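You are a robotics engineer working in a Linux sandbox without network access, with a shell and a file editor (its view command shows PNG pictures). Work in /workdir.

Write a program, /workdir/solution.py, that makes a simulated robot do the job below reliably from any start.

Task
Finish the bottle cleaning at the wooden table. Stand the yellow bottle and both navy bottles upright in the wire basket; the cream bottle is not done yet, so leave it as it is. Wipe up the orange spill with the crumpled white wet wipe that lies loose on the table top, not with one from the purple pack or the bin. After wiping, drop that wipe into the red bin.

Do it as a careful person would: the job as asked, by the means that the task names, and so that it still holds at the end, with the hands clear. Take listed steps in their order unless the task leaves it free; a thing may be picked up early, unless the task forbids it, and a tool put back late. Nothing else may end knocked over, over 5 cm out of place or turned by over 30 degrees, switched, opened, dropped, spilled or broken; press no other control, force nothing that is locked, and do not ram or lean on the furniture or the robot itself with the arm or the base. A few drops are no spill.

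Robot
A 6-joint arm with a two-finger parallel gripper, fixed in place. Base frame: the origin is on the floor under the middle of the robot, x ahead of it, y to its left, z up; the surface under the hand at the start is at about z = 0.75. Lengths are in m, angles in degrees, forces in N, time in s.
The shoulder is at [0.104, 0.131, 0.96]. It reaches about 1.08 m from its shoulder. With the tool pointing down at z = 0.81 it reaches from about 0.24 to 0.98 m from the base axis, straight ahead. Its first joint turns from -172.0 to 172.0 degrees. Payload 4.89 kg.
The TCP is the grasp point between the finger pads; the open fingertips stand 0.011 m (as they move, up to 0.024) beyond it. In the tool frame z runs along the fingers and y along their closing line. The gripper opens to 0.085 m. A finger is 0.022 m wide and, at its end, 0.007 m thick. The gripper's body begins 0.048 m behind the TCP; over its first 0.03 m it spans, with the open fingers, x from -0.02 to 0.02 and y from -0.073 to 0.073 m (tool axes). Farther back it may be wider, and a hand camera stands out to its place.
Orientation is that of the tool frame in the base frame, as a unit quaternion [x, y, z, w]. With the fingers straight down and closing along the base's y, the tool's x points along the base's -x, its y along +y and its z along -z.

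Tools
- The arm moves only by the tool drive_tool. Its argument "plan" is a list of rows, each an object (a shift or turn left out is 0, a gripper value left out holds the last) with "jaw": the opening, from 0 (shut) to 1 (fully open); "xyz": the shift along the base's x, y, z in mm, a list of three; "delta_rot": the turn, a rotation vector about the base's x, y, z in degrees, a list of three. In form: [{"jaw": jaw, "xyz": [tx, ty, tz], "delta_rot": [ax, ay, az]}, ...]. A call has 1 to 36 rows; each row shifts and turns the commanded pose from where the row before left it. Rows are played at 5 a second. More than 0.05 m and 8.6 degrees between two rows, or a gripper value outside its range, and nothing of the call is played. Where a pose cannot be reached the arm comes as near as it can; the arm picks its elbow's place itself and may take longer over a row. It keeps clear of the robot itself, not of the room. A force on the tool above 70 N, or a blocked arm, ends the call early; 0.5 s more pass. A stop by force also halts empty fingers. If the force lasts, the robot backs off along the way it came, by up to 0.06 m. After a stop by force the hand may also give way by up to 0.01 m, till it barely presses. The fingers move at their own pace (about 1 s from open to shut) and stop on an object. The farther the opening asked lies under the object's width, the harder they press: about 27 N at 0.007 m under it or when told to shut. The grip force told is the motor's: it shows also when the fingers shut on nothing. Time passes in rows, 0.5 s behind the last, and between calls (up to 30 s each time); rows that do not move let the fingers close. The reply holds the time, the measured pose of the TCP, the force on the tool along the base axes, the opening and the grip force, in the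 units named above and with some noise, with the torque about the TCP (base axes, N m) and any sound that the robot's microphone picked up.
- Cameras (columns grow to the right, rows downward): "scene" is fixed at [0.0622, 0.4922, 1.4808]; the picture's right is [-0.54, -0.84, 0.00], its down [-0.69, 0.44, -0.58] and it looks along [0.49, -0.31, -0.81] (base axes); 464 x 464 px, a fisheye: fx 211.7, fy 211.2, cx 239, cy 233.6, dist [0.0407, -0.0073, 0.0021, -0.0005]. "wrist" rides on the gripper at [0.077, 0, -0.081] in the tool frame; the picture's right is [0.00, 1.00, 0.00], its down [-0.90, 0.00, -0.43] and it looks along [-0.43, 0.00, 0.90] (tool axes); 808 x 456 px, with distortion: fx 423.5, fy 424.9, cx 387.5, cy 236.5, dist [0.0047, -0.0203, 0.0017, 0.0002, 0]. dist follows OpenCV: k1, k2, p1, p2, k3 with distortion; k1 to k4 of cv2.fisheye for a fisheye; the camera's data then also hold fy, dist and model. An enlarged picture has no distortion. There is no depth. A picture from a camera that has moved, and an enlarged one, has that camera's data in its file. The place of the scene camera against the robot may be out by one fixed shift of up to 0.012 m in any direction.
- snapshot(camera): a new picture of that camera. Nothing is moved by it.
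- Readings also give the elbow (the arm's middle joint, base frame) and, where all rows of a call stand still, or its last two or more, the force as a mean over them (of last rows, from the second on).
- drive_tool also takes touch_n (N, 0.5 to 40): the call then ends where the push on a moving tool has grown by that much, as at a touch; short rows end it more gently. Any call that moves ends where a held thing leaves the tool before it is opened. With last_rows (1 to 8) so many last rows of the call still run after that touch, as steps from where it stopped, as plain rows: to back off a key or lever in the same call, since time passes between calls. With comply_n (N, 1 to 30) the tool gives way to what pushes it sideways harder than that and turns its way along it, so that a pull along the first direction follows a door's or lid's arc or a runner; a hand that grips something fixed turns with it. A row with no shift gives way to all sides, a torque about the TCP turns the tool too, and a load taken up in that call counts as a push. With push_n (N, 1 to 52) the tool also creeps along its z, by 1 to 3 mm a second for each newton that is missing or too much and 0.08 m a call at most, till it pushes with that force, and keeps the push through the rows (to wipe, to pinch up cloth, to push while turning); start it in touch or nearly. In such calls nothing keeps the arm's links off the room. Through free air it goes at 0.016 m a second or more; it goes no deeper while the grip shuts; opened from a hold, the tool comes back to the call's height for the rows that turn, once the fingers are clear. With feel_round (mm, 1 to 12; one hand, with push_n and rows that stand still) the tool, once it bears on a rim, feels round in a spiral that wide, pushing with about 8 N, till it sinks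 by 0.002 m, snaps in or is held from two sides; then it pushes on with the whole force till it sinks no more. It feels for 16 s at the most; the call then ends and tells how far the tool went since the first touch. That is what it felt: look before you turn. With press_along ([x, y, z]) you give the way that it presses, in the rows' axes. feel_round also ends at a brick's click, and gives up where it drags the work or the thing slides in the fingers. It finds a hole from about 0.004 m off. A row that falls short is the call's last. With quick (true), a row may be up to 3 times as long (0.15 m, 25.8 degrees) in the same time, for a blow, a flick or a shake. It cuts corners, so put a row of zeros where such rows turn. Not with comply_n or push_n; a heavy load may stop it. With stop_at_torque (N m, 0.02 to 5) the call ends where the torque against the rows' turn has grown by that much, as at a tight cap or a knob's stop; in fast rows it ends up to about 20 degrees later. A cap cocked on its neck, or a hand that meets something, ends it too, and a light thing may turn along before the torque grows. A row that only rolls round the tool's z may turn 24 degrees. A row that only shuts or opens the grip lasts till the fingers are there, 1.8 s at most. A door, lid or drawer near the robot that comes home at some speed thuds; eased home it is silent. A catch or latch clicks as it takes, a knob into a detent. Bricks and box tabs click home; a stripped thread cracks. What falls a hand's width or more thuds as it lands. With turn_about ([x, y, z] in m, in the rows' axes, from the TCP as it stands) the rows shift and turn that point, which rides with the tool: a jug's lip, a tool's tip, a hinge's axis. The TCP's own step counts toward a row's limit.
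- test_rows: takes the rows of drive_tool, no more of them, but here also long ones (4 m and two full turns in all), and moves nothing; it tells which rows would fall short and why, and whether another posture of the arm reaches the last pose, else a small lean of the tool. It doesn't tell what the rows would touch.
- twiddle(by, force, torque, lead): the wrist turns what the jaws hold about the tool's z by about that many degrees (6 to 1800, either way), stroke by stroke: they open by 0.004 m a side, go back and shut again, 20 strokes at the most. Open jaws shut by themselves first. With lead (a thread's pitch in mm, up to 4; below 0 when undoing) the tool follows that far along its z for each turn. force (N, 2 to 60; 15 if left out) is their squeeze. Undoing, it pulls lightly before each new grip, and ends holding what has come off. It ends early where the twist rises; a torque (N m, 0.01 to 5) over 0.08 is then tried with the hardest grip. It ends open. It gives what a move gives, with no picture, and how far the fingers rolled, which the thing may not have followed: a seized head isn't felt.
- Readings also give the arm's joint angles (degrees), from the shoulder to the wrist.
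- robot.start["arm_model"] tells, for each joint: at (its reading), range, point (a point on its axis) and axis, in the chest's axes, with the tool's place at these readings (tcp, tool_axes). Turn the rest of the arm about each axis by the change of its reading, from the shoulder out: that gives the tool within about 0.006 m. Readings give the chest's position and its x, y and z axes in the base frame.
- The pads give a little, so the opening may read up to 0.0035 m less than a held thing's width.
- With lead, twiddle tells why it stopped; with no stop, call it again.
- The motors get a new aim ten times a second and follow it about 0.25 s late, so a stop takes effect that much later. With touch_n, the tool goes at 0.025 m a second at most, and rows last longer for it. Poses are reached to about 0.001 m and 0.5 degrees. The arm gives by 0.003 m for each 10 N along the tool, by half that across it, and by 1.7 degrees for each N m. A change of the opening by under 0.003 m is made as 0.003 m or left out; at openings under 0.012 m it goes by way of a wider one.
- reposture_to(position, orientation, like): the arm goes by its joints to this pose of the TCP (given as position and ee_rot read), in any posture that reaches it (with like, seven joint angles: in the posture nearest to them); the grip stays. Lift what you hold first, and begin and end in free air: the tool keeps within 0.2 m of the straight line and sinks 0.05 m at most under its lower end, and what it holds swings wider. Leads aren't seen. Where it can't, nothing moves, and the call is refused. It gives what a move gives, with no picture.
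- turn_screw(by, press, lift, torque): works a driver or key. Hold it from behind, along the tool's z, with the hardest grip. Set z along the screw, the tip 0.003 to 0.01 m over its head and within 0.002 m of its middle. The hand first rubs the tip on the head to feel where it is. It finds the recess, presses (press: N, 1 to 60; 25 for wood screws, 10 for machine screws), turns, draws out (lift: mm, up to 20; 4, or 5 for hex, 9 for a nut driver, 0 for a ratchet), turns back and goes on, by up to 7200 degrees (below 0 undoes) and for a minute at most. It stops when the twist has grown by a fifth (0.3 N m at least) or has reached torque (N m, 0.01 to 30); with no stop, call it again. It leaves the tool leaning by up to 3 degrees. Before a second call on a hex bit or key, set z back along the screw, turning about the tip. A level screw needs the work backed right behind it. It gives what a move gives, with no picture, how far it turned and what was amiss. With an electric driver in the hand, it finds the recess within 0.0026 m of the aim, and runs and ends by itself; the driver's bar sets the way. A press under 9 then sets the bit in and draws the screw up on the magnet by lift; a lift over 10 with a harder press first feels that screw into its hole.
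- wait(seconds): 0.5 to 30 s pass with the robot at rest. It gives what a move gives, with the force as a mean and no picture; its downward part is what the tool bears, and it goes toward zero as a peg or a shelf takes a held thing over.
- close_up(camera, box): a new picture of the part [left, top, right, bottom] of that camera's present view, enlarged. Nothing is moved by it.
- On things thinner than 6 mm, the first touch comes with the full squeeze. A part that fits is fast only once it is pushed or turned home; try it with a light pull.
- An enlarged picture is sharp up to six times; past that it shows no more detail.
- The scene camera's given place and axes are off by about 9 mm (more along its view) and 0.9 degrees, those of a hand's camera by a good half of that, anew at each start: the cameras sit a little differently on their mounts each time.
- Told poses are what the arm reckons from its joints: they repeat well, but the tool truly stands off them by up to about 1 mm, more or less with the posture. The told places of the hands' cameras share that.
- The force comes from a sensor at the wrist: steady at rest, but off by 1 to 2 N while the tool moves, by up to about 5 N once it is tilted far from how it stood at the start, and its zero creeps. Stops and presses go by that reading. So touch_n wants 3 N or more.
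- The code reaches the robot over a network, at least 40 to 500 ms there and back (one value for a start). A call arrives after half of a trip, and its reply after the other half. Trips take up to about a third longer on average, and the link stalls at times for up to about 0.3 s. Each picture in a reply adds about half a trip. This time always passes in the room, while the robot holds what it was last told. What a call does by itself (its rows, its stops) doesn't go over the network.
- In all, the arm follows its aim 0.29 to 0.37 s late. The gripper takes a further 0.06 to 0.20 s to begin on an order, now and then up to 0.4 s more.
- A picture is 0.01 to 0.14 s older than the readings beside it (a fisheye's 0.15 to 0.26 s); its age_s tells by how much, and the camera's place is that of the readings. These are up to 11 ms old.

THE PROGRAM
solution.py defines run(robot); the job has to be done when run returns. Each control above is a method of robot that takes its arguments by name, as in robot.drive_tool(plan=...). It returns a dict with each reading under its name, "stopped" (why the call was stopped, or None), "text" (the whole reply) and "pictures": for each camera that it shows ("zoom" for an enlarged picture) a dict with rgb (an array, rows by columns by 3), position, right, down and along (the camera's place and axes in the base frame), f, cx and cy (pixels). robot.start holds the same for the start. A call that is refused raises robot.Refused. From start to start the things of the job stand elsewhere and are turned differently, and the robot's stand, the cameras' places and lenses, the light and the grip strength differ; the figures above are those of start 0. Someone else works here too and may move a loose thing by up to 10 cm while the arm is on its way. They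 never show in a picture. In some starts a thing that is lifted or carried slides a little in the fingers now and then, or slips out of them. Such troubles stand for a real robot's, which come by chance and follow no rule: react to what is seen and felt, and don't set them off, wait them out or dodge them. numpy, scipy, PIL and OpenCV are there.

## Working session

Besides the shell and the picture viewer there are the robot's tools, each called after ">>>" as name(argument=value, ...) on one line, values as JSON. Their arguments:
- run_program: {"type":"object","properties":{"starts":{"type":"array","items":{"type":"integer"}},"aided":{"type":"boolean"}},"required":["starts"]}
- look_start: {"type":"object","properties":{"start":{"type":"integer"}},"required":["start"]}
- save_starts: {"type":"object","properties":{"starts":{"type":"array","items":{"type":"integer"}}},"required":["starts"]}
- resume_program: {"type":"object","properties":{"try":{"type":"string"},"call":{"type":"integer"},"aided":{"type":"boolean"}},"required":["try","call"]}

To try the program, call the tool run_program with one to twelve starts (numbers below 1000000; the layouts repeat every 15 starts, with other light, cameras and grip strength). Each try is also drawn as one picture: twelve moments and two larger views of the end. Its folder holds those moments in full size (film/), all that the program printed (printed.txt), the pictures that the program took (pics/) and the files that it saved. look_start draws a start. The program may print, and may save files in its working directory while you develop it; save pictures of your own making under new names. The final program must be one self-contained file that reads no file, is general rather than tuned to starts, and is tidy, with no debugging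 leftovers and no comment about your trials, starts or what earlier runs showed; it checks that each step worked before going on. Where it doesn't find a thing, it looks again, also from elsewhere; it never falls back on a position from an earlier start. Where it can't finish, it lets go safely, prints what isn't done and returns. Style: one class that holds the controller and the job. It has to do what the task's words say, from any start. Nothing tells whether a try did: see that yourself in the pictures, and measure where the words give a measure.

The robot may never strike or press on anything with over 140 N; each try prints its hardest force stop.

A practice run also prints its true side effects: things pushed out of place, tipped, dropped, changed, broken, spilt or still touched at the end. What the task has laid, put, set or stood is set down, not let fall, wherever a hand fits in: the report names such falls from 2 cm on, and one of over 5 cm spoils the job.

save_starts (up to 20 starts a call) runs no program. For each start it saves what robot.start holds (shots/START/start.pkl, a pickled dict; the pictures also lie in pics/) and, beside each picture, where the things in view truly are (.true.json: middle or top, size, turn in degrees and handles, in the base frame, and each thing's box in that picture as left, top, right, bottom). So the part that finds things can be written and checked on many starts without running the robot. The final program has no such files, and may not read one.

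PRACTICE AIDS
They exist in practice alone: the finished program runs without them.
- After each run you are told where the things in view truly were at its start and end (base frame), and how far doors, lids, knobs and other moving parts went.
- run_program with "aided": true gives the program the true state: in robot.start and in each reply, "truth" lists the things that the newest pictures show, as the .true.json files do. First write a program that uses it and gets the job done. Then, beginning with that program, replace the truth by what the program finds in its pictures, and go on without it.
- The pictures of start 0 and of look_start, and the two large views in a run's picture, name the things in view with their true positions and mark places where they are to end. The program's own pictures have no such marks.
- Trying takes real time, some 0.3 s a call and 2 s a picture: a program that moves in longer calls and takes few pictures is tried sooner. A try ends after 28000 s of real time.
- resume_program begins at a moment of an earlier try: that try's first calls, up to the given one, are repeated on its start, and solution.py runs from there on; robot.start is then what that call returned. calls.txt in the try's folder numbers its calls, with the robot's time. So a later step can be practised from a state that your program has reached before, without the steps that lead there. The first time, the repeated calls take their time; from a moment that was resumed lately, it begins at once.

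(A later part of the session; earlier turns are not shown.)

View /workdir/dev/a.png

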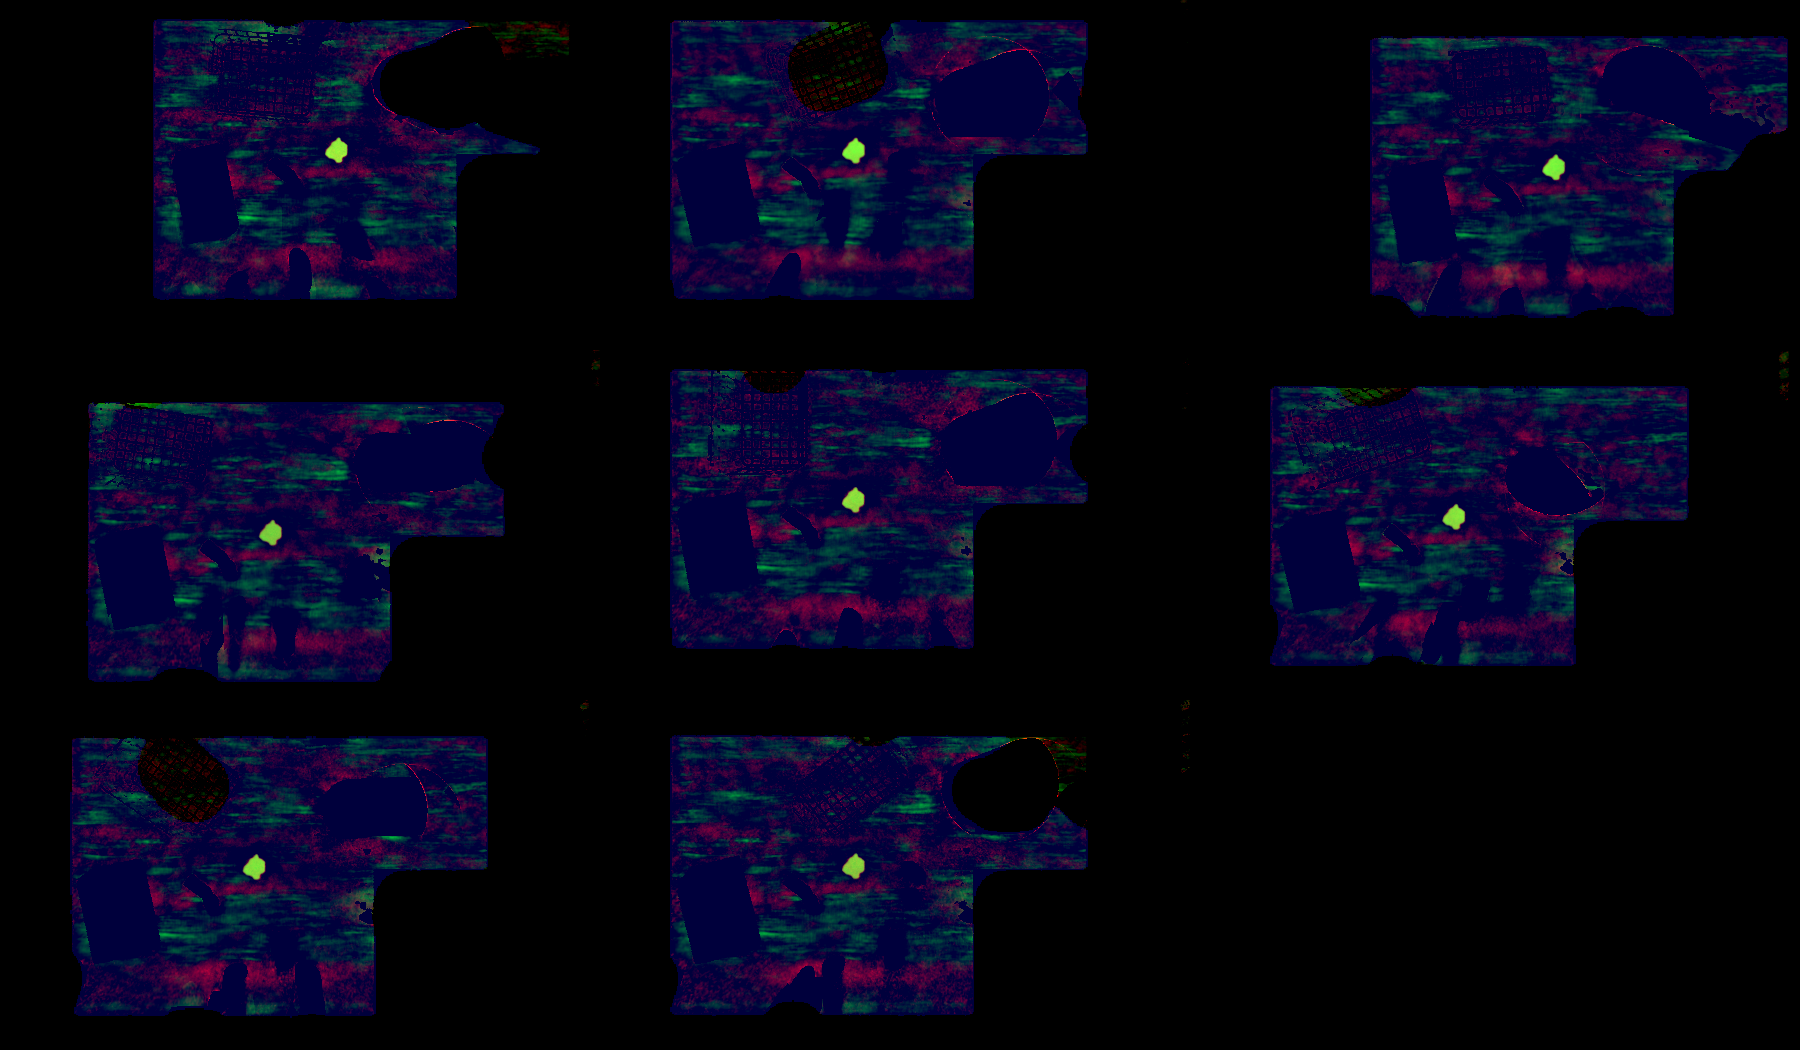

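```bash
cd /workdir; ls; cat dev/build.sh; wc -l src/*; cat src/a_head.py src/b_geo.py src/c_view.py
```

```text
dev
pics
runs
shots
solution.py
src
start0
#!/bin/sh
cd /workdir; cat src/[a-z]_*.py > dev/main.py
   18 src/a_head.py
   89 src/b_geo.py
  152 src/c_view.py
  222 src/d_bottles.py
  171 src/e_things.py
  652 total
"""Stand the yellow and navy bottles in the wire basket, wipe up the spill, and bin the wipe.

A pose of the hand is (x, y, z, heading, lean): the fingers lean from straight down toward the heading, and the
jaws always close along a level line. Lengths are in m, angles in degrees. All things are found with the wrist camera.
"""
from collections import namedtuple
from itertools import combinations, product
from types import SimpleNamespace

import cv2
import numpy as np
from scipy import ndimage, optimize
from scipy.spatial.transform import Rotation

UP = np.array([0.0, 0.0, 1.0])
TABLE_Z = 0.75
FULL_OPENING = 0.085

SHOULDER = np.array([0.06, 0.0, 0.96])
UPPER_ARM, FOREARM, SIDE_STEP, WRIST_LINK, HAND_LENGTH = 0.425, 0.392, 0.134, 0.1, 0.242
JOINT_LOW = np.array([-160, -85, 14, -55, 22, -168])
JOINT_HIGH = np.array([160, 105, 150, 260, 158, 168])
Block = namedtuple("Block", "x y yaw half_x half_y corner top flare hollow")

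def heading(angle):
    a = np.radians(angle)
    return np.stack([np.cos(a), np.sin(a), np.zeros_like(a)], -1)

def wrap(angle, period=360.0):
    return (angle + period / 2) % period - period / 2

def tool_axes(pose):
    pose = np.asarray(pose, float)
    ahead, side = heading(pose[..., 3]), heading(pose[..., 3] + 90)
    lean = np.radians(pose[..., 4:5])
    z = ahead * np.sin(lean) - UP * np.cos(lean)
    return np.stack([np.cross(side, z), side, z], -1)

def solve_arm(poses):
    axes = tool_axes(poses)
    wrist = poses[:, :3] - HAND_LENGTH * axes[..., 2] - SHOULDER
    out = np.sqrt(np.maximum(wrist[:, 0] ** 2 + wrist[:, 1] ** 2 - SIDE_STEP ** 2, 1e-6))
    q1 = np.degrees(np.arctan2(wrist[:, 1], wrist[:, 0]) - np.arctan2(SIDE_STEP, out))
    ahead, side = heading(q1), heading(q1 + 90)
    link = np.cross(axes[..., 2], side)
    link /= np.linalg.norm(link, axis=1, keepdims=True) + 1e-9
    link_out = (link * ahead).sum(1)
    r, h = out - WRIST_LINK * link_out, wrist[:, 2] - WRIST_LINK * link[:, 2]
    q3 = np.arccos(np.clip((r * r + h * h - UPPER_ARM ** 2 - FOREARM ** 2) / (2 * UPPER_ARM * FOREARM), -1, 1))
    q2 = np.arctan2(r, h) - np.arctan2(FOREARM * np.sin(q3), UPPER_ARM + FOREARM * np.cos(q3))
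    q4 = q2 + q3 + np.arctan2(link[:, 2], link_out)
    q5 = np.arccos((side * axes[..., 2]).sum(1))
    q6 = np.arctan2((axes[..., 1] * link).sum(1), -(axes[..., 0] * link).sum(1))
    joints = np.column_stack([q1, np.degrees(np.column_stack([q2, q3, q4, q5, q6]))])
    elbow = SHOULDER + UPPER_ARM * (ahead * np.sin(q2)[:, None] + UP * np.cos(q2)[:, None])
    wrist = wrist + SHOULDER
    knee = wrist - WRIST_LINK * link
    fore_end = knee - SIDE_STEP * side
    chain = [(SHOULDER + 0.138 * side, elbow + 0.138 * side, 8, 0.062), (elbow, fore_end, 9, 0.055),
             (fore_end - 0.01 * side, knee + 0.02 * side, 4, 0.05), (knee - 0.02 * link, wrist, 4, 0.048)]
    centres = [a[:, None] + (b - a)[:, None] * np.linspace(0, 1, n)[:, None] for a, b, n, _ in chain]
    return joints, np.concatenate(centres, 1), np.concatenate([[radius] * n for _, _, n, radius in chain])

def tip_length(opening):
    return np.interp(opening, [0, 0.02, 0.043, 0.068, 0.085], [0.024, 0.0238, 0.022, 0.0165, 0.011])

def hand_spheres(opening):
    tip, half = tip_length(opening), opening / 2
    balls = [(0, 0, z, 0.041) for z in np.arange(-0.11, -0.28, -0.025)]
    balls += [(0.084, 0, -0.1, 0.024), (0.058, 0, -0.117, 0.012), (-0.04, 0, -0.094, 0.022), (-0.04, 0, -0.114, 0.022)]
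    for s in (-1, 1):
        balls += [(x, s * (half + 0.006), tip - z, 0.007) for x in (-0.006, 0.006) for z in (0.005, 0.016, 0.027)]
        balls += [(0, s * (half + 0.017), tip - 0.05, 0.019), (0, s * (0.52 * half + 0.037), tip - 0.07, 0.02),
                  (0, s * (0.2 * half + 0.046), tip - 0.095, 0.02), (0, s * 0.018, -0.074, 0.026)]
    return np.array(balls)

def outline_distance(points, block, shrink=0.0):
    rel = points[..., :2] - (block.x, block.y)
    c, s = np.cos(np.radians(block.yaw)), np.sin(np.radians(block.yaw))
    u = np.abs(rel[..., 0] * c + rel[..., 1] * s) - block.half_x + block.corner
    v = np.abs(rel[..., 1] * c - rel[..., 0] * s) - block.half_y + block.corner
    return np.hypot(np.maximum(u, 0), np.maximum(v, 0)) + np.minimum(np.maximum(u, v), 0) - block.corner + shrink

def block_distance(points, block):
    above = points[..., 2] - block.top
    aside = outline_distance(points, block, block.flare * np.maximum(-above, 0))
    if block.hollow:
        aside = np.abs(aside) - 0.004
    return np.hypot(np.maximum(aside, 0), np.maximum(above, 0)) + np.minimum(np.maximum(aside, above), 0)

def sample_path(poses, step=0.012, turn=4.0):
    parts = [np.array(poses[:1], float)]
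    for a, b in zip(poses[:-1], poses[1:]):
        d = np.subtract(b, a)
        n = int(max(np.linalg.norm(d[:3]) / step, np.hypot(d[3], d[4]) / turn)) + 1
        parts.append(a + d * np.arange(1, n + 1)[:, None] / n)
    return np.vstack(parts)

def clearance(poses, hand, blocks, walls):
    joints, arm, radii = solve_arm(poses)
    pts = np.concatenate([poses[:, None, :3] + np.einsum("nij,kj->nki", tool_axes(poses), hand[:, :3]), arm], 1)
    gap = np.min([offset - pts @ normal for normal, offset in walls], axis=0)
    for block in blocks:
        gap = np.minimum(gap, block_distance(pts, block))
    gap = (gap - np.r_[hand[:, 3], radii]).min(1)
    return np.where(((joints > JOINT_LOW) & (joints < JOINT_HIGH)).all(1), gap, -1.0)

# ---------------------------------------------------------------- pictures

def mounted(view, mount):
    """The view with its camera shifted and turned by the error of its mount."""
    place = view.told_place + view.told_axes @ mount[:3]
    axes = view.told_axes @ Rotation.from_rotvec(mount[3:]).as_matrix()
    return SimpleNamespace(**{**vars(view), "place": place, "axes": axes})


def project(view, points):
    """Pixels of points of the base frame."""
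    local = (points - view.place) @ view.axes
    depth = np.maximum(local[..., 2], 1e-3)
    x, y = local[..., 0] / depth, local[..., 1] / depth
    k1, k2, p1, p2, k3 = view.dist
    r2 = np.minimum(x * x + y * y, 2.0)
    gain = 1 + r2 * (k1 + r2 * (k2 + r2 * k3))
    u = x * gain + 2 * p1 * x * y + p2 * (r2 + 2 * x * x)
    v = y * gain + 2 * p2 * x * y + p1 * (r2 + 2 * y * y)
    return np.clip(np.stack([u, v], -1) * view.lens[[0, 1], [0, 1]] + view.lens[:2, 2], -4000, 4000)


def on_level(view, pixels, z):
    """Where the rays of pixels meet the height z."""
    flat = cv2.undistortPoints(np.asarray(pixels, float).reshape(-1, 1, 2), view.lens, view.dist).reshape(-1, 2)
    rays = np.column_stack([flat, np.ones(len(flat))]) @ view.axes.T
    return view.place + rays * (z - view.place[2]) / np.minimum(rays[:, 2:], -1e-3)


def sample(view, image, points):
    """An image's values at a 2-D array of points; zero outside the picture."""
    pixels = project(view, points).astype(np.float32)
    return cv2.remap(np.asarray(image, np.float32), pixels[..., 0], pixels[..., 1], cv2.INTER_LINEAR)


def level_grid(x0, x1, y0, y1, step, z=TABLE_Z):
    return np.stack(np.broadcast_arrays(np.arange(x0, x1, step)[:, None], np.arange(y0, y1, step), z), -1)


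def disc(radius):
    return cv2.getStructuringElement(cv2.MORPH_ELLIPSE, (2 * radius + 1, 2 * radius + 1))


def grown(mask, radius):
    """A mask grown by so many pixels, or shrunk if they are negative."""
    change = cv2.dilate if radius > 0 else cv2.erode
    return change(mask.astype(np.uint8), disc(abs(radius))) > 0


def draw_solid(canvas, rings, origin=(0, 0)):
    """Fill the outline of a solid that is given by the pixels of its successive cross-sections."""
    fixed = np.round((rings - origin) * 16).astype(np.int32)
    for pair in zip(fixed[:-1], fixed[1:]):
        cv2.fillConvexPoly(canvas, cv2.convexHull(np.vstack(pair)), 1, cv2.LINE_8, 4)
    return canvas


def silhouette(view, rings):
    return draw_solid(np.zeros(view.level.shape, np.uint8), project(view, rings)) > 0


def finger_mask(view, pose, opening, margin):
    """The pixels that the fingers may cover."""
    tip, half = tip_length(opening), opening / 2
    sections = [(0.011, half, half + 0.007, tip + margin), (0.011, half, half + 0.014, tip - 0.008),
                (0.011, half, half + 0.015, tip - 0.038), (0.017, half - 0.002, half + 0.031, tip - 0.048),
                (0.018, half - 0.015, half + 0.032, tip - 0.07)]
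    finger = np.array([[(sx * (x + margin), y, z) for sx in (-1, 1) for y in (inner - margin, outer + margin)]
                       for x, inner, outer, z in sections])
    left, right = (silhouette(view, pose[:3] + (finger * (1, side, 1)) @ tool_axes(pose).T) for side in (-1, 1))
    return left | right


def make_view(picture, pose, opening, mount=None):
    """A wrist picture with its camera model and its colours as logarithms: brightness, red and blue over green."""
    logs = np.log(cv2.GaussianBlur(picture["rgb"].astype(np.float32), (0, 0), 0.9) + 6)
    lens = np.array([[picture["f"], 0, picture["cx"]], [0, picture["fy"], picture["cy"]], [0, 0, 1.0]])
    view = SimpleNamespace(
        told_place=np.array(picture["position"]), lens=lens, dist=np.array(picture["dist"], float),
        told_axes=np.column_stack([picture["right"], picture["down"], picture["along"]]),
        level=logs[..., 1].copy(), red=logs[..., 0] - logs[..., 1], blue=logs[..., 2] - logs[..., 1])
    view.pose, view.opening, view.colours = pose, opening, colour_masks(view.level, view.red, view.blue)
    return with_mount(view, mount)


def with_mount(view, mount):
    """The view seen through a calibrated mount, or else with a wide berth round the fingers."""
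    view = mounted(view, np.zeros(6) if mount is None else mount)
    view.free = ~finger_mask(view, view.pose, view.opening, 0.006 if mount is None else 0.002)
    return view


def colour_masks(level, red, blue):
    return {
        "navy": (blue + red > 0.24) & (blue > -0.08) & (level + 0.5 * blue < 4.15) & (red > -0.12) & (red < 0.5),
        "yellow": (blue < -0.95) & (red < 0.5) & (level > 3.2),
        "cream": (blue < -0.12) & (blue > -0.75) & (red < 0.085 - 0.13 * blue) & (red > -0.02) & (level > 4.1),
        "purple": (blue > 0.33) & (level + 0.5 * blue > 4.15) & (np.abs(red) < 0.1),
        "red": red > 0.62,
        "white": (np.abs(blue + 0.05) < 0.18) & (np.abs(red) < 0.15) & (level > 4.55),
        "wood": (blue < -0.2) & (blue > -0.95) & (red > 0.1 - 0.13 * blue) & (red < 0.55),
    }


def table_matches(views):
    """Patches of wood grain seen in two views: (view, view, pixel, pixel, weights of the match)."""
    step, half, search = 0.002, 15, 9
    grid = level_grid(0.1, 1.2, -0.85, 0.75, step)
    grain, valid = [], []
    for view in views:
        wood = sample(view, view.colours["wood"] & view.free, grid)
        level = sample(view, view.level, grid)
        grain.append(cv2.GaussianBlur(level, (0, 0), 0.8) - cv2.GaussianBlur(level, (0, 0), 4.0))
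        valid.append(cv2.blur(wood, (2 * half + 11, 2 * half + 11)) > 0.985)
    matches, edge = [], half + search
    for a, b in combinations(range(len(views)), 2):
        for i, j in np.argwhere((valid[a] & valid[b])[edge:-edge:half, edge:-edge:half]) * half + edge:
            fit = cv2.matchTemplate(grain[b][i - edge:i + edge + 1, j - edge:j + edge + 1],
                                    grain[a][i - half:i + half + 1, j - half:j + half + 1], cv2.TM_CCOEFF_NORMED)
            r, c = np.unravel_index(fit.argmax(), fit.shape)
            if fit[r, c] < 0.55 or not (0 < r < 2 * search and 0 < c < 2 * search):
                continue
            p = fit[r - 1:r + 2, c - 1:c + 2].astype(float)
            twist = (p[0, 2] + p[2, 0] - p[0, 0] - p[2, 2]) / 4
            bend = np.array([[2 * p[1, 1] - p[0, 1] - p[2, 1], twist], [twist, 2 * p[1, 1] - p[1, 0] - p[1, 2]]])
            if np.linalg.eigvalsh(bend)[0] > 0.005:
                shift = np.linalg.solve(bend, [(p[2, 1] - p[0, 1]) / 2, (p[1, 2] - p[1, 0]) / 2]) + (r - search, c - search)
                there = grid[i, j] + np.r_[shift * step, 0]
                matches.append((a, b, project(views[a], grid[i, j]), project(views[b], there), np.linalg.cholesky(bend)))
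    return matches


def calibrate_mount(views):
    """The error of the camera's mount (shift, turn) that makes the table's grain agree between views."""
    matches = table_matches(views)
    if len(matches) < 25:
        return None
    first, second, first_pixel, second_pixel, weight = map(np.array, zip(*matches))
    which, pixels = np.r_[first, second], np.vstack([first_pixel, second_pixel])
    spread = np.array([0.004] * 3 + [0.008] * 3)

    def misfit(scaled):
        points = np.zeros((len(which), 3))
        for k in np.unique(which):
            points[which == k] = on_level(mounted(views[k], scaled * spread), pixels[which == k], TABLE_Z)
        apart = (points[:len(first)] - points[len(first):])[:, :2]
        return np.r_[np.einsum("ni,nij->nj", apart, weight).ravel() / 0.0004, scaled]

    rough = optimize.least_squares(misfit, np.zeros(6), loss="soft_l1").x
    return optimize.least_squares(misfit, rough, loss="cauchy").x * spread
```

```bash
cd /workdir; cat src/d_bottles.py src/e_things.py
```

```text
# ---------------------------------------------------------------- finding the bottles

# Cross-sections of the bottles from foot to lid: height, half width, half thickness.
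PROFILES = {
    "navy": np.array([[0, 0.029, 0.017], [0.02, 0.0305, 0.019], [0.102, 0.0305, 0.0193], [0.12, 0.0268, 0.018],
                      [0.143, 0.0178, 0.0146], [0.172, 0.0176, 0.0146]]),
    "yellow": np.array([[0, 0.0335, 0.0175], [0.012, 0.0347, 0.0187], [0.08, 0.032, 0.017], [0.135, 0.0322, 0.0148],
                        [0.157, 0.0325, 0.014]]),
    "cream": np.array([[0, 0.032, 0.0185], [0.025, 0.035, 0.0205], [0.075, 0.031, 0.019], [0.105, 0.035, 0.0205],
                       [0.134, 0.032, 0.0185]]),
}
BOTTLE_COUNTS = {"navy": 2, "yellow": 1, "cream": 1}

# A bottle: the middle of its foot and its axes (columns: wide way, thin way, foot to lid).
Bottle = namedtuple("Bottle", "kind foot axes")


def standing(kind, x, y, yaw):
    return Bottle(kind, np.array([x, y, TABLE_Z]), np.column_stack([heading(yaw), heading(yaw + 90), UP]))


def lying(kind, x, y, yaw):
    """A bottle on its flat side, with its middle over (x, y) and its lid toward the yaw."""
    profile = PROFILES[kind]
    foot = np.array([x, y, TABLE_Z + profile[:, 2].max()]) - heading(yaw) * profile[-1, 0] / 2
    return Bottle(kind, foot, np.column_stack([heading(yaw + 90), UP, heading(yaw)]))


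def bearing(vector):
    return float(np.degrees(np.arctan2(vector[1], vector[0])))


def middle_of(bottle):
    return bottle.foot + bottle.axes[:, 2] * PROFILES[bottle.kind][-1, 0] / 2


def tilt_of(bottle):
    return float(np.degrees(np.arccos(np.clip(bottle.axes[2, 2], -1, 1))))


OVAL = np.sign(heading(np.arange(20) * 18.0)) * np.abs(heading(np.arange(20) * 18.0)) ** 0.9


def bottle_rings(bottle, swell=0.0):
    profile = PROFILES[bottle.kind] + (0, swell, swell)
    profile[[0, -1], 0] += (-swell, swell)
    rings = OVAL * profile[:, None, [1, 2, 0]] + UP * profile[:, None, :1]
    return bottle.foot + rings @ bottle.axes.T


def bottle_evidence(view, kind, others=(), waste_bin=None):
    """Per pixel: 1 for the bottle's colour, -1 for background, 0 where something else may hide the bottle."""
    own = grown(grown(view.colours[kind], 2), -2)
    hiding = np.zeros_like(own)
    for colour in {"navy", "yellow", "cream", "red"} - {kind}:
        hiding |= view.colours[colour]
    evidence = np.where(own, 1.0, np.where(grown(grown(hiding, -2), 4), 0.0, -1.0)).astype(np.float32)
    for other in others:
        covered = silhouette(view, bottle_rings(other, 0.002))
        evidence[covered & (own if other.kind == kind else ~own)] = 0
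    if waste_bin is not None:
        evidence[silhouette(view, block_rings(waste_bin, waste_bin.top - 0.01))] = 0
    return evidence * view.free


def overlap(view, evidence, bottle):
    """The pixels of a bottle's outline that speak for it and against it. Its glossy lid never speaks against."""
    rings = project(view, bottle_rings(bottle))
    low = np.maximum(np.floor(rings.min((0, 1))).astype(int), 0)
    high = np.ceil(rings.max((0, 1))).astype(int) + 1
    patch = evidence[low[1]:max(high[1], 0), low[0]:max(high[0], 0)]
    if patch.size == 0:
        return 0.0, 0.0
    canvas = draw_solid(np.zeros(patch.shape, np.uint8), rings, low)
    pro = np.maximum(patch, 0)[canvas > 0].sum()
    lid = bottle.foot + bottle.axes[:, 2] * PROFILES[bottle.kind][-1, 0]
    if (view.place - lid) @ bottle.axes[:, 2] > 0:
        cv2.fillConvexPoly(canvas, np.round((rings[-1] - low) * 16).astype(np.int32), 0, cv2.LINE_8, 4)
    return float(pro), float(-np.minimum(patch, 0)[canvas > 0].sum())


def tally(views, evidence, bottle):
    """Per view, the areas for and against a bottle, in square metres at the bottle's distance."""
    middle = middle_of(bottle)
    return np.array([np.array(overlap(view, layer, bottle)) * (np.linalg.norm(middle - view.place) / view.lens[0, 0]) ** 2
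                     for view, layer in zip(views, evidence)])


def climb(score, start, steps, halvings):
    """A local maximum by compass search: the best parameters and their score."""
    best, steps = np.array(start, float), np.diag(steps).astype(float)
    top = score(best)
    for _ in range(halvings):
        for _ in range(12):
            origin = best
            for step in steps:
                for trial in (best + step, best - step):
                    value = score(trial)
                    if value > top:
                        best, top = trial, value
                        break
            if best is origin:
                break
            trial = 2 * best - origin
            value = score(trial)
            if value > top:
                best, top = trial, value
        steps /= 2
    return best, top


def fit_bottle(views, evidence, build, starts, steps):
    """The bottle built from parameters that covers its colour best, tried from several starts, and its score."""
    weights = [np.linalg.norm(middle_of(build(*starts[0])) - view.place) for view in views]

    def score(parameters):
        bottle = build(*parameters)
        return sum(weight * np.subtract(*overlap(view, layer, bottle))
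                   for view, layer, weight in zip(views, evidence, weights))

    rough = max((climb(score, start, steps, 2) for start in starts), key=lambda result: result[1])
    return build(*climb(score, rough[0], np.divide(steps, 3), 4)[0])


def fit_standing(views, evidence, kind, x, y):
    return fit_bottle(views, evidence, lambda *p: standing(kind, *p), [(x, y, yaw) for yaw in (0, 60, 120)],
                      (0.008, 0.008, 20))


def fit_lying(views, evidence, kind, x, y):
    return fit_bottle(views, evidence, lambda *p: lying(kind, *p), [(x, y, yaw) for yaw in range(0, 360, 60)],
                      (0.016, 0.016, 20))


def displaced(bottle, shift, turn):
    """A bottle shifted, and turned about its middle by a rotation vector."""
    axes = Rotation.from_rotvec(turn, degrees=True).as_matrix() @ bottle.axes
    return Bottle(bottle.kind, middle_of(bottle) + shift - axes[:, 2] * PROFILES[bottle.kind][-1, 0] / 2, axes)


def fit_leaning(views, evidence, bottle):
    """A bottle in any attitude, sought from a rough guess."""
    turns = [bottle.axes[:, axis] * angle for axis in (0, 1) for angle in (-30, 30)] + [np.zeros(3)]
    return fit_bottle(views, evidence, lambda *p: displaced(bottle, np.array(p[:3]), np.array(p[3:])),
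                      [(0, 0, 0, *turn) for turn in turns], (0.012, 0.012, 0.012, 14, 14, 14))


def search_bottle(views, evidence, kind, allowed):
    """The best supported bottle of a kind over the allowed points of a grid, standing or fallen; else None."""
    grid, mask = allowed
    height = PROFILES[kind][-1, 0]

    def peak(heights, blur):
        votes = sum(np.maximum(sample(view, layer, grid + UP * z), -0.7)
                    for view, layer in zip(views, evidence) for z in heights)
        return grid.reshape(-1, 3)[np.where(mask, cv2.GaussianBlur(votes, (0, 0), blur), -np.inf).argmax(), :2]

    def net(bottle):
        return np.subtract(*tally(views, evidence, bottle).sum(0))

    coloured = sum((layer > 0).sum() for layer in evidence)
    if coloured < 200:
        return None
    best = fit_standing(views, evidence, kind, *peak(np.linspace(0.02, height - 0.03, 6), 1.0))
    if support(views, evidence, best) < 0.88 and kind != "cream":
        best = max(best, fit_lying(views, evidence, kind, *peak([0.02], 2.5)), key=net)
        if support(views, evidence, best) < 0.88:
            leaning = fit_leaning(views, evidence, best)
            best = leaning if net(leaning) > 1.15 * net(best) and 9 < tilt_of(leaning) else best
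    return best if support(views, evidence, best) > (0.55 if kind == "cream" else 0.7) else None


def support(views, evidence, bottle, least_views=2):
    """The share of a bottle's visible outline that shows its colour; zero if too few views show it."""
    areas = tally(views, evidence, bottle)
    return areas[:, 0].sum() / areas.sum() if (areas[:, 0] > 0.001).sum() >= least_views else 0.0


def refit(views, bottle, others, waste_bin):
    """A bottle fitted anew from where it is thought to be, in the same attitude, and its support."""
    evidence = [bottle_evidence(view, bottle.kind, others, waste_bin) for view in views]
    x, y, _ = middle_of(bottle)
    if tilt_of(bottle) < 1:
        bottle = fit_standing(views, evidence, bottle.kind, x, y)
    elif bottle.axes[2, 1] > 0.9999:
        bottle = fit_lying(views, evidence, bottle.kind, x, y)
    else:
        bottle = fit_leaning(views, evidence, bottle)
    return bottle, support(views, evidence, bottle)


def find_bottles(views, table, waste_bin, known=()):
    """The known bottles and those of the rest that the views show on the table."""
    grid = table.grid[::2, ::2]
    allowed = grid, table.top[::2, ::2] & (outline_distance(grid, waste_bin) > -0.03)
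    found = list(known)
    for kind, count in BOTTLE_COUNTS.items():
        for _ in range(count - sum(bottle.kind == kind for bottle in found)):
            evidence = [bottle_evidence(view, kind, found, waste_bin) for view in views]
            bottle = search_bottle(views, evidence, kind, allowed)
            if bottle is None:
                break
            found.append(bottle)
    for k in range(len(known), len(found)):
        found[k] = refit(views, found[k], found[:k] + found[k + 1:], waste_bin)[0]
    return found


def bottle_blocks(bottle):
    """The room that a bottle takes, as obstacles."""
    profile = PROFILES[bottle.kind]
    (height, cap_x, cap_y), (_, half_x, half_y) = profile[-1], profile.max(0)
    if tilt_of(bottle) < 1:
        x, y, yaw = *bottle.foot[:2], bearing(bottle.axes[:, 0])
        shoulder = profile[profile[:, 1] > 0.8 * half_x, 0].max() + 0.008
        return [Block(x, y, yaw, half_x, half_y, half_y, TABLE_Z + shoulder, 0, False),
                Block(x, y, yaw, cap_x, cap_y + 0.003, cap_y, TABLE_Z + height + 0.006, 0, False)]
    rings = bottle_rings(bottle).reshape(-1, 3)
    (x, y), size, yaw = cv2.minAreaRect(rings[:, :2].astype(np.float32))
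    return [Block(x, y, yaw, size[0] / 2, size[1] / 2, 0.008, rings[:, 2].max(), 0, False)]


# ---------------------------------------------------------------- finding the other things

def basket_at(x, y, yaw):
    return Block(x, y, yaw, 0.149, 0.109, 0.025, TABLE_Z + 0.148, 0.135, True)


def bin_at(x, y):
    return Block(x, y, 0, 0.116, 0.116, 0.116, TABLE_Z + 0.242, 0.11, False)


def block_outline(block, z, count=120):
    """Points round a block at the height z."""
    shrink = block.flare * (block.top - z)
    half = np.array([block.half_x, block.half_y]) - shrink
    corner = min(block.corner, half.min())
    arcs = np.vstack([heading(np.linspace(start, start + 90, 10))[:, :2] * corner + np.multiply(half - corner, side)
                      for start, side in zip((0, 90, 180, 270), ((1, 1), (-1, 1), (-1, -1), (1, -1)))])
    loop = np.vstack([arcs, arcs[:1]])
    way = np.r_[0, np.cumsum(np.linalg.norm(np.diff(loop, axis=0), axis=1) + 1e-9)]
    u, v = (np.interp(np.arange(count) * way[-1] / count, way, loop[:, k])[:, None] for k in (0, 1))
    return (block.x, block.y, z) + u * heading(block.yaw) + v * heading(block.yaw + 90)


def block_rings(block, bottom=TABLE_Z):
    return np.array([block_outline(block, z, 40) for z in (bottom, block.top)])


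def vote(views, masks, grid, hidden=()):
    """Per grid point: the share of the views that show the mask there, and how many views show the point at all."""
    shown = [view.free & ~np.any([silhouette(view, rings) for rings in hidden], axis=0) for view in views]
    seen = sum(sample(view, free, grid) for view, free in zip(views, shown))
    hits = sum(sample(view, mask * free, grid) for view, mask, free in zip(views, masks, shown))
    return hits / np.maximum(seen, 0.5), seen


def patches(mask, least):
    """The connected parts of a mask that have at least so many cells, largest first."""
    labels, count = ndimage.label(mask)
    sizes = np.bincount(labels.ravel(), minlength=count + 1)[1:]
    return [labels == k + 1 for k in np.argsort(-sizes) if sizes[k] >= least]


def find_table(views):
    """The table top as a map, and the two walls that it stands against as (outward normal, offset)."""
    grid = level_grid(0.1, 1.3, -1.0, 1.0, 0.004)
    wood = np.max([sample(view, grown(view.colours["wood"] & view.free, -1), grid) for view in views], axis=0) > 0.5
    parts = patches(grown(grown(wood, -2), 3), 8000)
    if not parts:
        return None
    top = ndimage.binary_fill_holes(grown(grown(np.pad(parts[0], 30), 24), -24)[30:-30, 30:-30])
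    points, edge = grid[parts[0]], grid[parts[0] & ~grown(parts[0], -1)]

    def wall(facing):
        options = [(normal, np.percentile(points @ normal, 99.9)) for normal in heading(facing + np.arange(-20, 20.1, 0.5))]
        normal, offset = max(options, key=lambda option: (np.abs(edge @ option[0] - option[1]) < 0.005).sum())
        return normal, np.median((edge @ normal)[np.abs(edge @ normal - offset) < 0.008])

    return SimpleNamespace(grid=grid, top=top, walls=[wall(0), wall(-90)],
                           inland=ndimage.distance_transform_edt(top) * 0.004)


def table_margin(table, points):
    """How far points lie inside the edge of the table top."""
    cells = np.round((points[..., :2] - table.grid[0, 0, :2]) / 0.004).astype(int)
    cells = np.clip(cells, 0, np.array(table.top.shape) - 1)
    return table.inland[cells[..., 0], cells[..., 1]]


def find_bin(views, near=None):
    """The red bin: the cone that covers most red and least wood."""
    evidence = [(grown(view.colours["red"], -1) * 1.0 - view.colours["wood"]) * view.free for view in views]
    if sum((layer > 0).sum() for layer in evidence) < 3000:
        return None
    evidence = [layer[::2, ::2].astype(np.float32) for layer in evidence]

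    def areas(centre):
        rings = block_rings(bin_at(*centre))
        inside = [layer[draw_solid(np.zeros(layer.shape, np.uint8), project(view, rings) / 2) > 0]
                  for view, layer in zip(views, evidence)]
        return np.array([sum((part > 0).sum() for part in inside), sum((part < 0).sum() for part in inside)])

    if near is None:
        grid = level_grid(0.1, 1.2, -0.9, 0.9, 0.01)
        votes = sum(sample(view, view.colours["red"] & view.free, grid + UP * z) for view in views for z in (0.05, 0.14, 0.23))
        near = grid.reshape(-1, 3)[cv2.GaussianBlur(votes, (0, 0), 7).argmax(), :2]
    centre, _ = climb(lambda centre: np.subtract(*areas(centre)), near, (0.03, 0.03), 6)
    red, wood = areas(centre)
    return bin_at(*centre) if red > 600 and wood < 0.15 * red else None


def rim_ridges(view, grid):
    """How much each point of a 2 mm grid at the rim's height looks like thick grey wire."""
    blue = sample(view, view.level + view.blue, grid)
    seen = grown(sample(view, view.free, grid) > 0.99, -3)
    ridge = cv2.morphologyEx(cv2.GaussianBlur(blue, (0, 0), 1.0), cv2.MORPH_TOPHAT, disc(4))
    return np.minimum(ridge, 0.9) * seen, seen


def find_basket(views, near=None):
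    """The wire basket by the outline of its rim, and how clearly the rim shows (0 to 0.9); else None."""
    step, rim_z = 0.002, basket_at(0, 0, 0).top
    bounds = (0.0, 1.2, -1.0, 0.9) if near is None else (near.x - 0.36, near.x + 0.36, near.y - 0.36, near.y + 0.36)
    grid = level_grid(*bounds, step, rim_z)
    ridges, seen = (sum(layers).astype(np.float32) for layers in zip(*(rim_ridges(view, grid) for view in views)))
    coarse = cv2.GaussianBlur(ridges / np.maximum(seen, 1) ** 0.5, (0, 0), 1.5)[::2, ::2]
    options = []
    for yaw in range(0, 180, 3):
        stencil = np.zeros((97, 97), np.float32)
        cells = np.round(block_outline(basket_at(0, 0, yaw), rim_z, 250)[:, :2] / (2 * step)).astype(int) + 48
        np.add.at(stencil, tuple(cells.T), 1)
        fit = cv2.matchTemplate(coarse, stencil, cv2.TM_CCORR)
        i, j = np.unravel_index(fit.argmax(), fit.shape)
        options.append((fit[i, j], *grid[2 * (i + 48), 2 * (j + 48), :2], yaw))

    def along_rim(layer, parameters):
        cells = (block_outline(basket_at(*parameters), rim_z, 300) - grid[0, 0])[:, :2] / step
        return ndimage.map_coordinates(layer, cells.T, order=1)

    best, _ = max((climb(lambda p: along_rim(ridges, p).mean(), option[1:], (0.003, 0.003, 1.5), 4)
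                   for option in sorted(options)[-4:]), key=lambda result: result[1])
    shown = along_rim(seen, best)
    clearness = along_rim(ridges, best).sum() / max(shown.sum(), 1)
    return (basket_at(*best), clearness) if (shown > 0.5).mean() > 0.45 and clearness > 0.25 else None


def find_pack(views, table):
    """The purple pack of fresh wipes."""
    share, _ = vote(views, [view.colours["purple"] for view in views], table.grid + UP * 0.025)
    parts = patches(grown(grown((share > 0.4) & table.top, 4), -4), 250)
    if not parts:
        return None
    (x, y), size, yaw = cv2.minAreaRect(table.grid[parts[0]][:, :2].astype(np.float32))
    return Block(x, y, yaw, size[0] / 2 + 0.004, size[1] / 2 + 0.004, 0.01, TABLE_Z + 0.048, 0, False)


def pale_mask(view):
    """Pixels as pale as a wipe, clean or stained."""
    return (view.level > 4.55) & (np.abs(view.blue + 0.14) < 0.27) & (view.red > -0.12) & (view.red < 0.1 - 0.4 * np.minimum(view.blue, 0.1))


def find_wipe(views, table, hidden, basket):
    """The points of the loose wipe on the table top; hidden lists the solids that are not it."""
    grid = level_grid(0.15, 1.2, -0.9, 0.9, 0.003, TABLE_Z + 0.012)
    share, seen = vote(views, [pale_mask(view) for view in views], grid, hidden)
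    mask = (share > 0.7) & (seen > min(len(views), 2) - 0.2) & (table_margin(table, grid) > 0.012)
    parts = [part for part in patches(grown(grown(mask, -2), 2), 110) if part.sum() < 2800]
    return grid[parts[0]] if parts else None


def orange_map(views, grid, hidden):
    """How much more orange than the wood round it each grid point looks in most views, and how much lighter."""
    tints, lights = [], []
    for view in views:
        covered = np.any([silhouette(view, rings) for rings in hidden], axis=0)
        bare = sample(view, view.colours["wood"] & view.free & ~covered, grid) > 0.99
        weight = cv2.GaussianBlur(bare.astype(np.float32), (0, 0), 25) + 1e-6
        for layers, image in ((tints, view.red + 0.42 * view.blue), (lights, view.level + view.red)):
            value = sample(view, image, grid)
            layers.append(np.ma.array(value - cv2.GaussianBlur(value * bare, (0, 0), 25) / weight, mask=~bare))
    return (np.ma.median(np.ma.array(layers), axis=0).filled(0).astype(np.float32) for layers in (tints, lights))


def find_spill(views, table, hidden):
    """The points of the orange spill."""
    grid = level_grid(0.15, 1.2, -0.9, 0.9, 0.003)
    tint, light = orange_map(views, grid, hidden)
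    mask = (tint > 0.05) & (light > 0.17) & (table_margin(table, grid) > 0.01)
    parts = patches(grown(grown(grown(mask, -1), 3), -2), 50)
    return grid[max(parts, key=lambda part: (tint * light)[part].sum())] if parts else None
```

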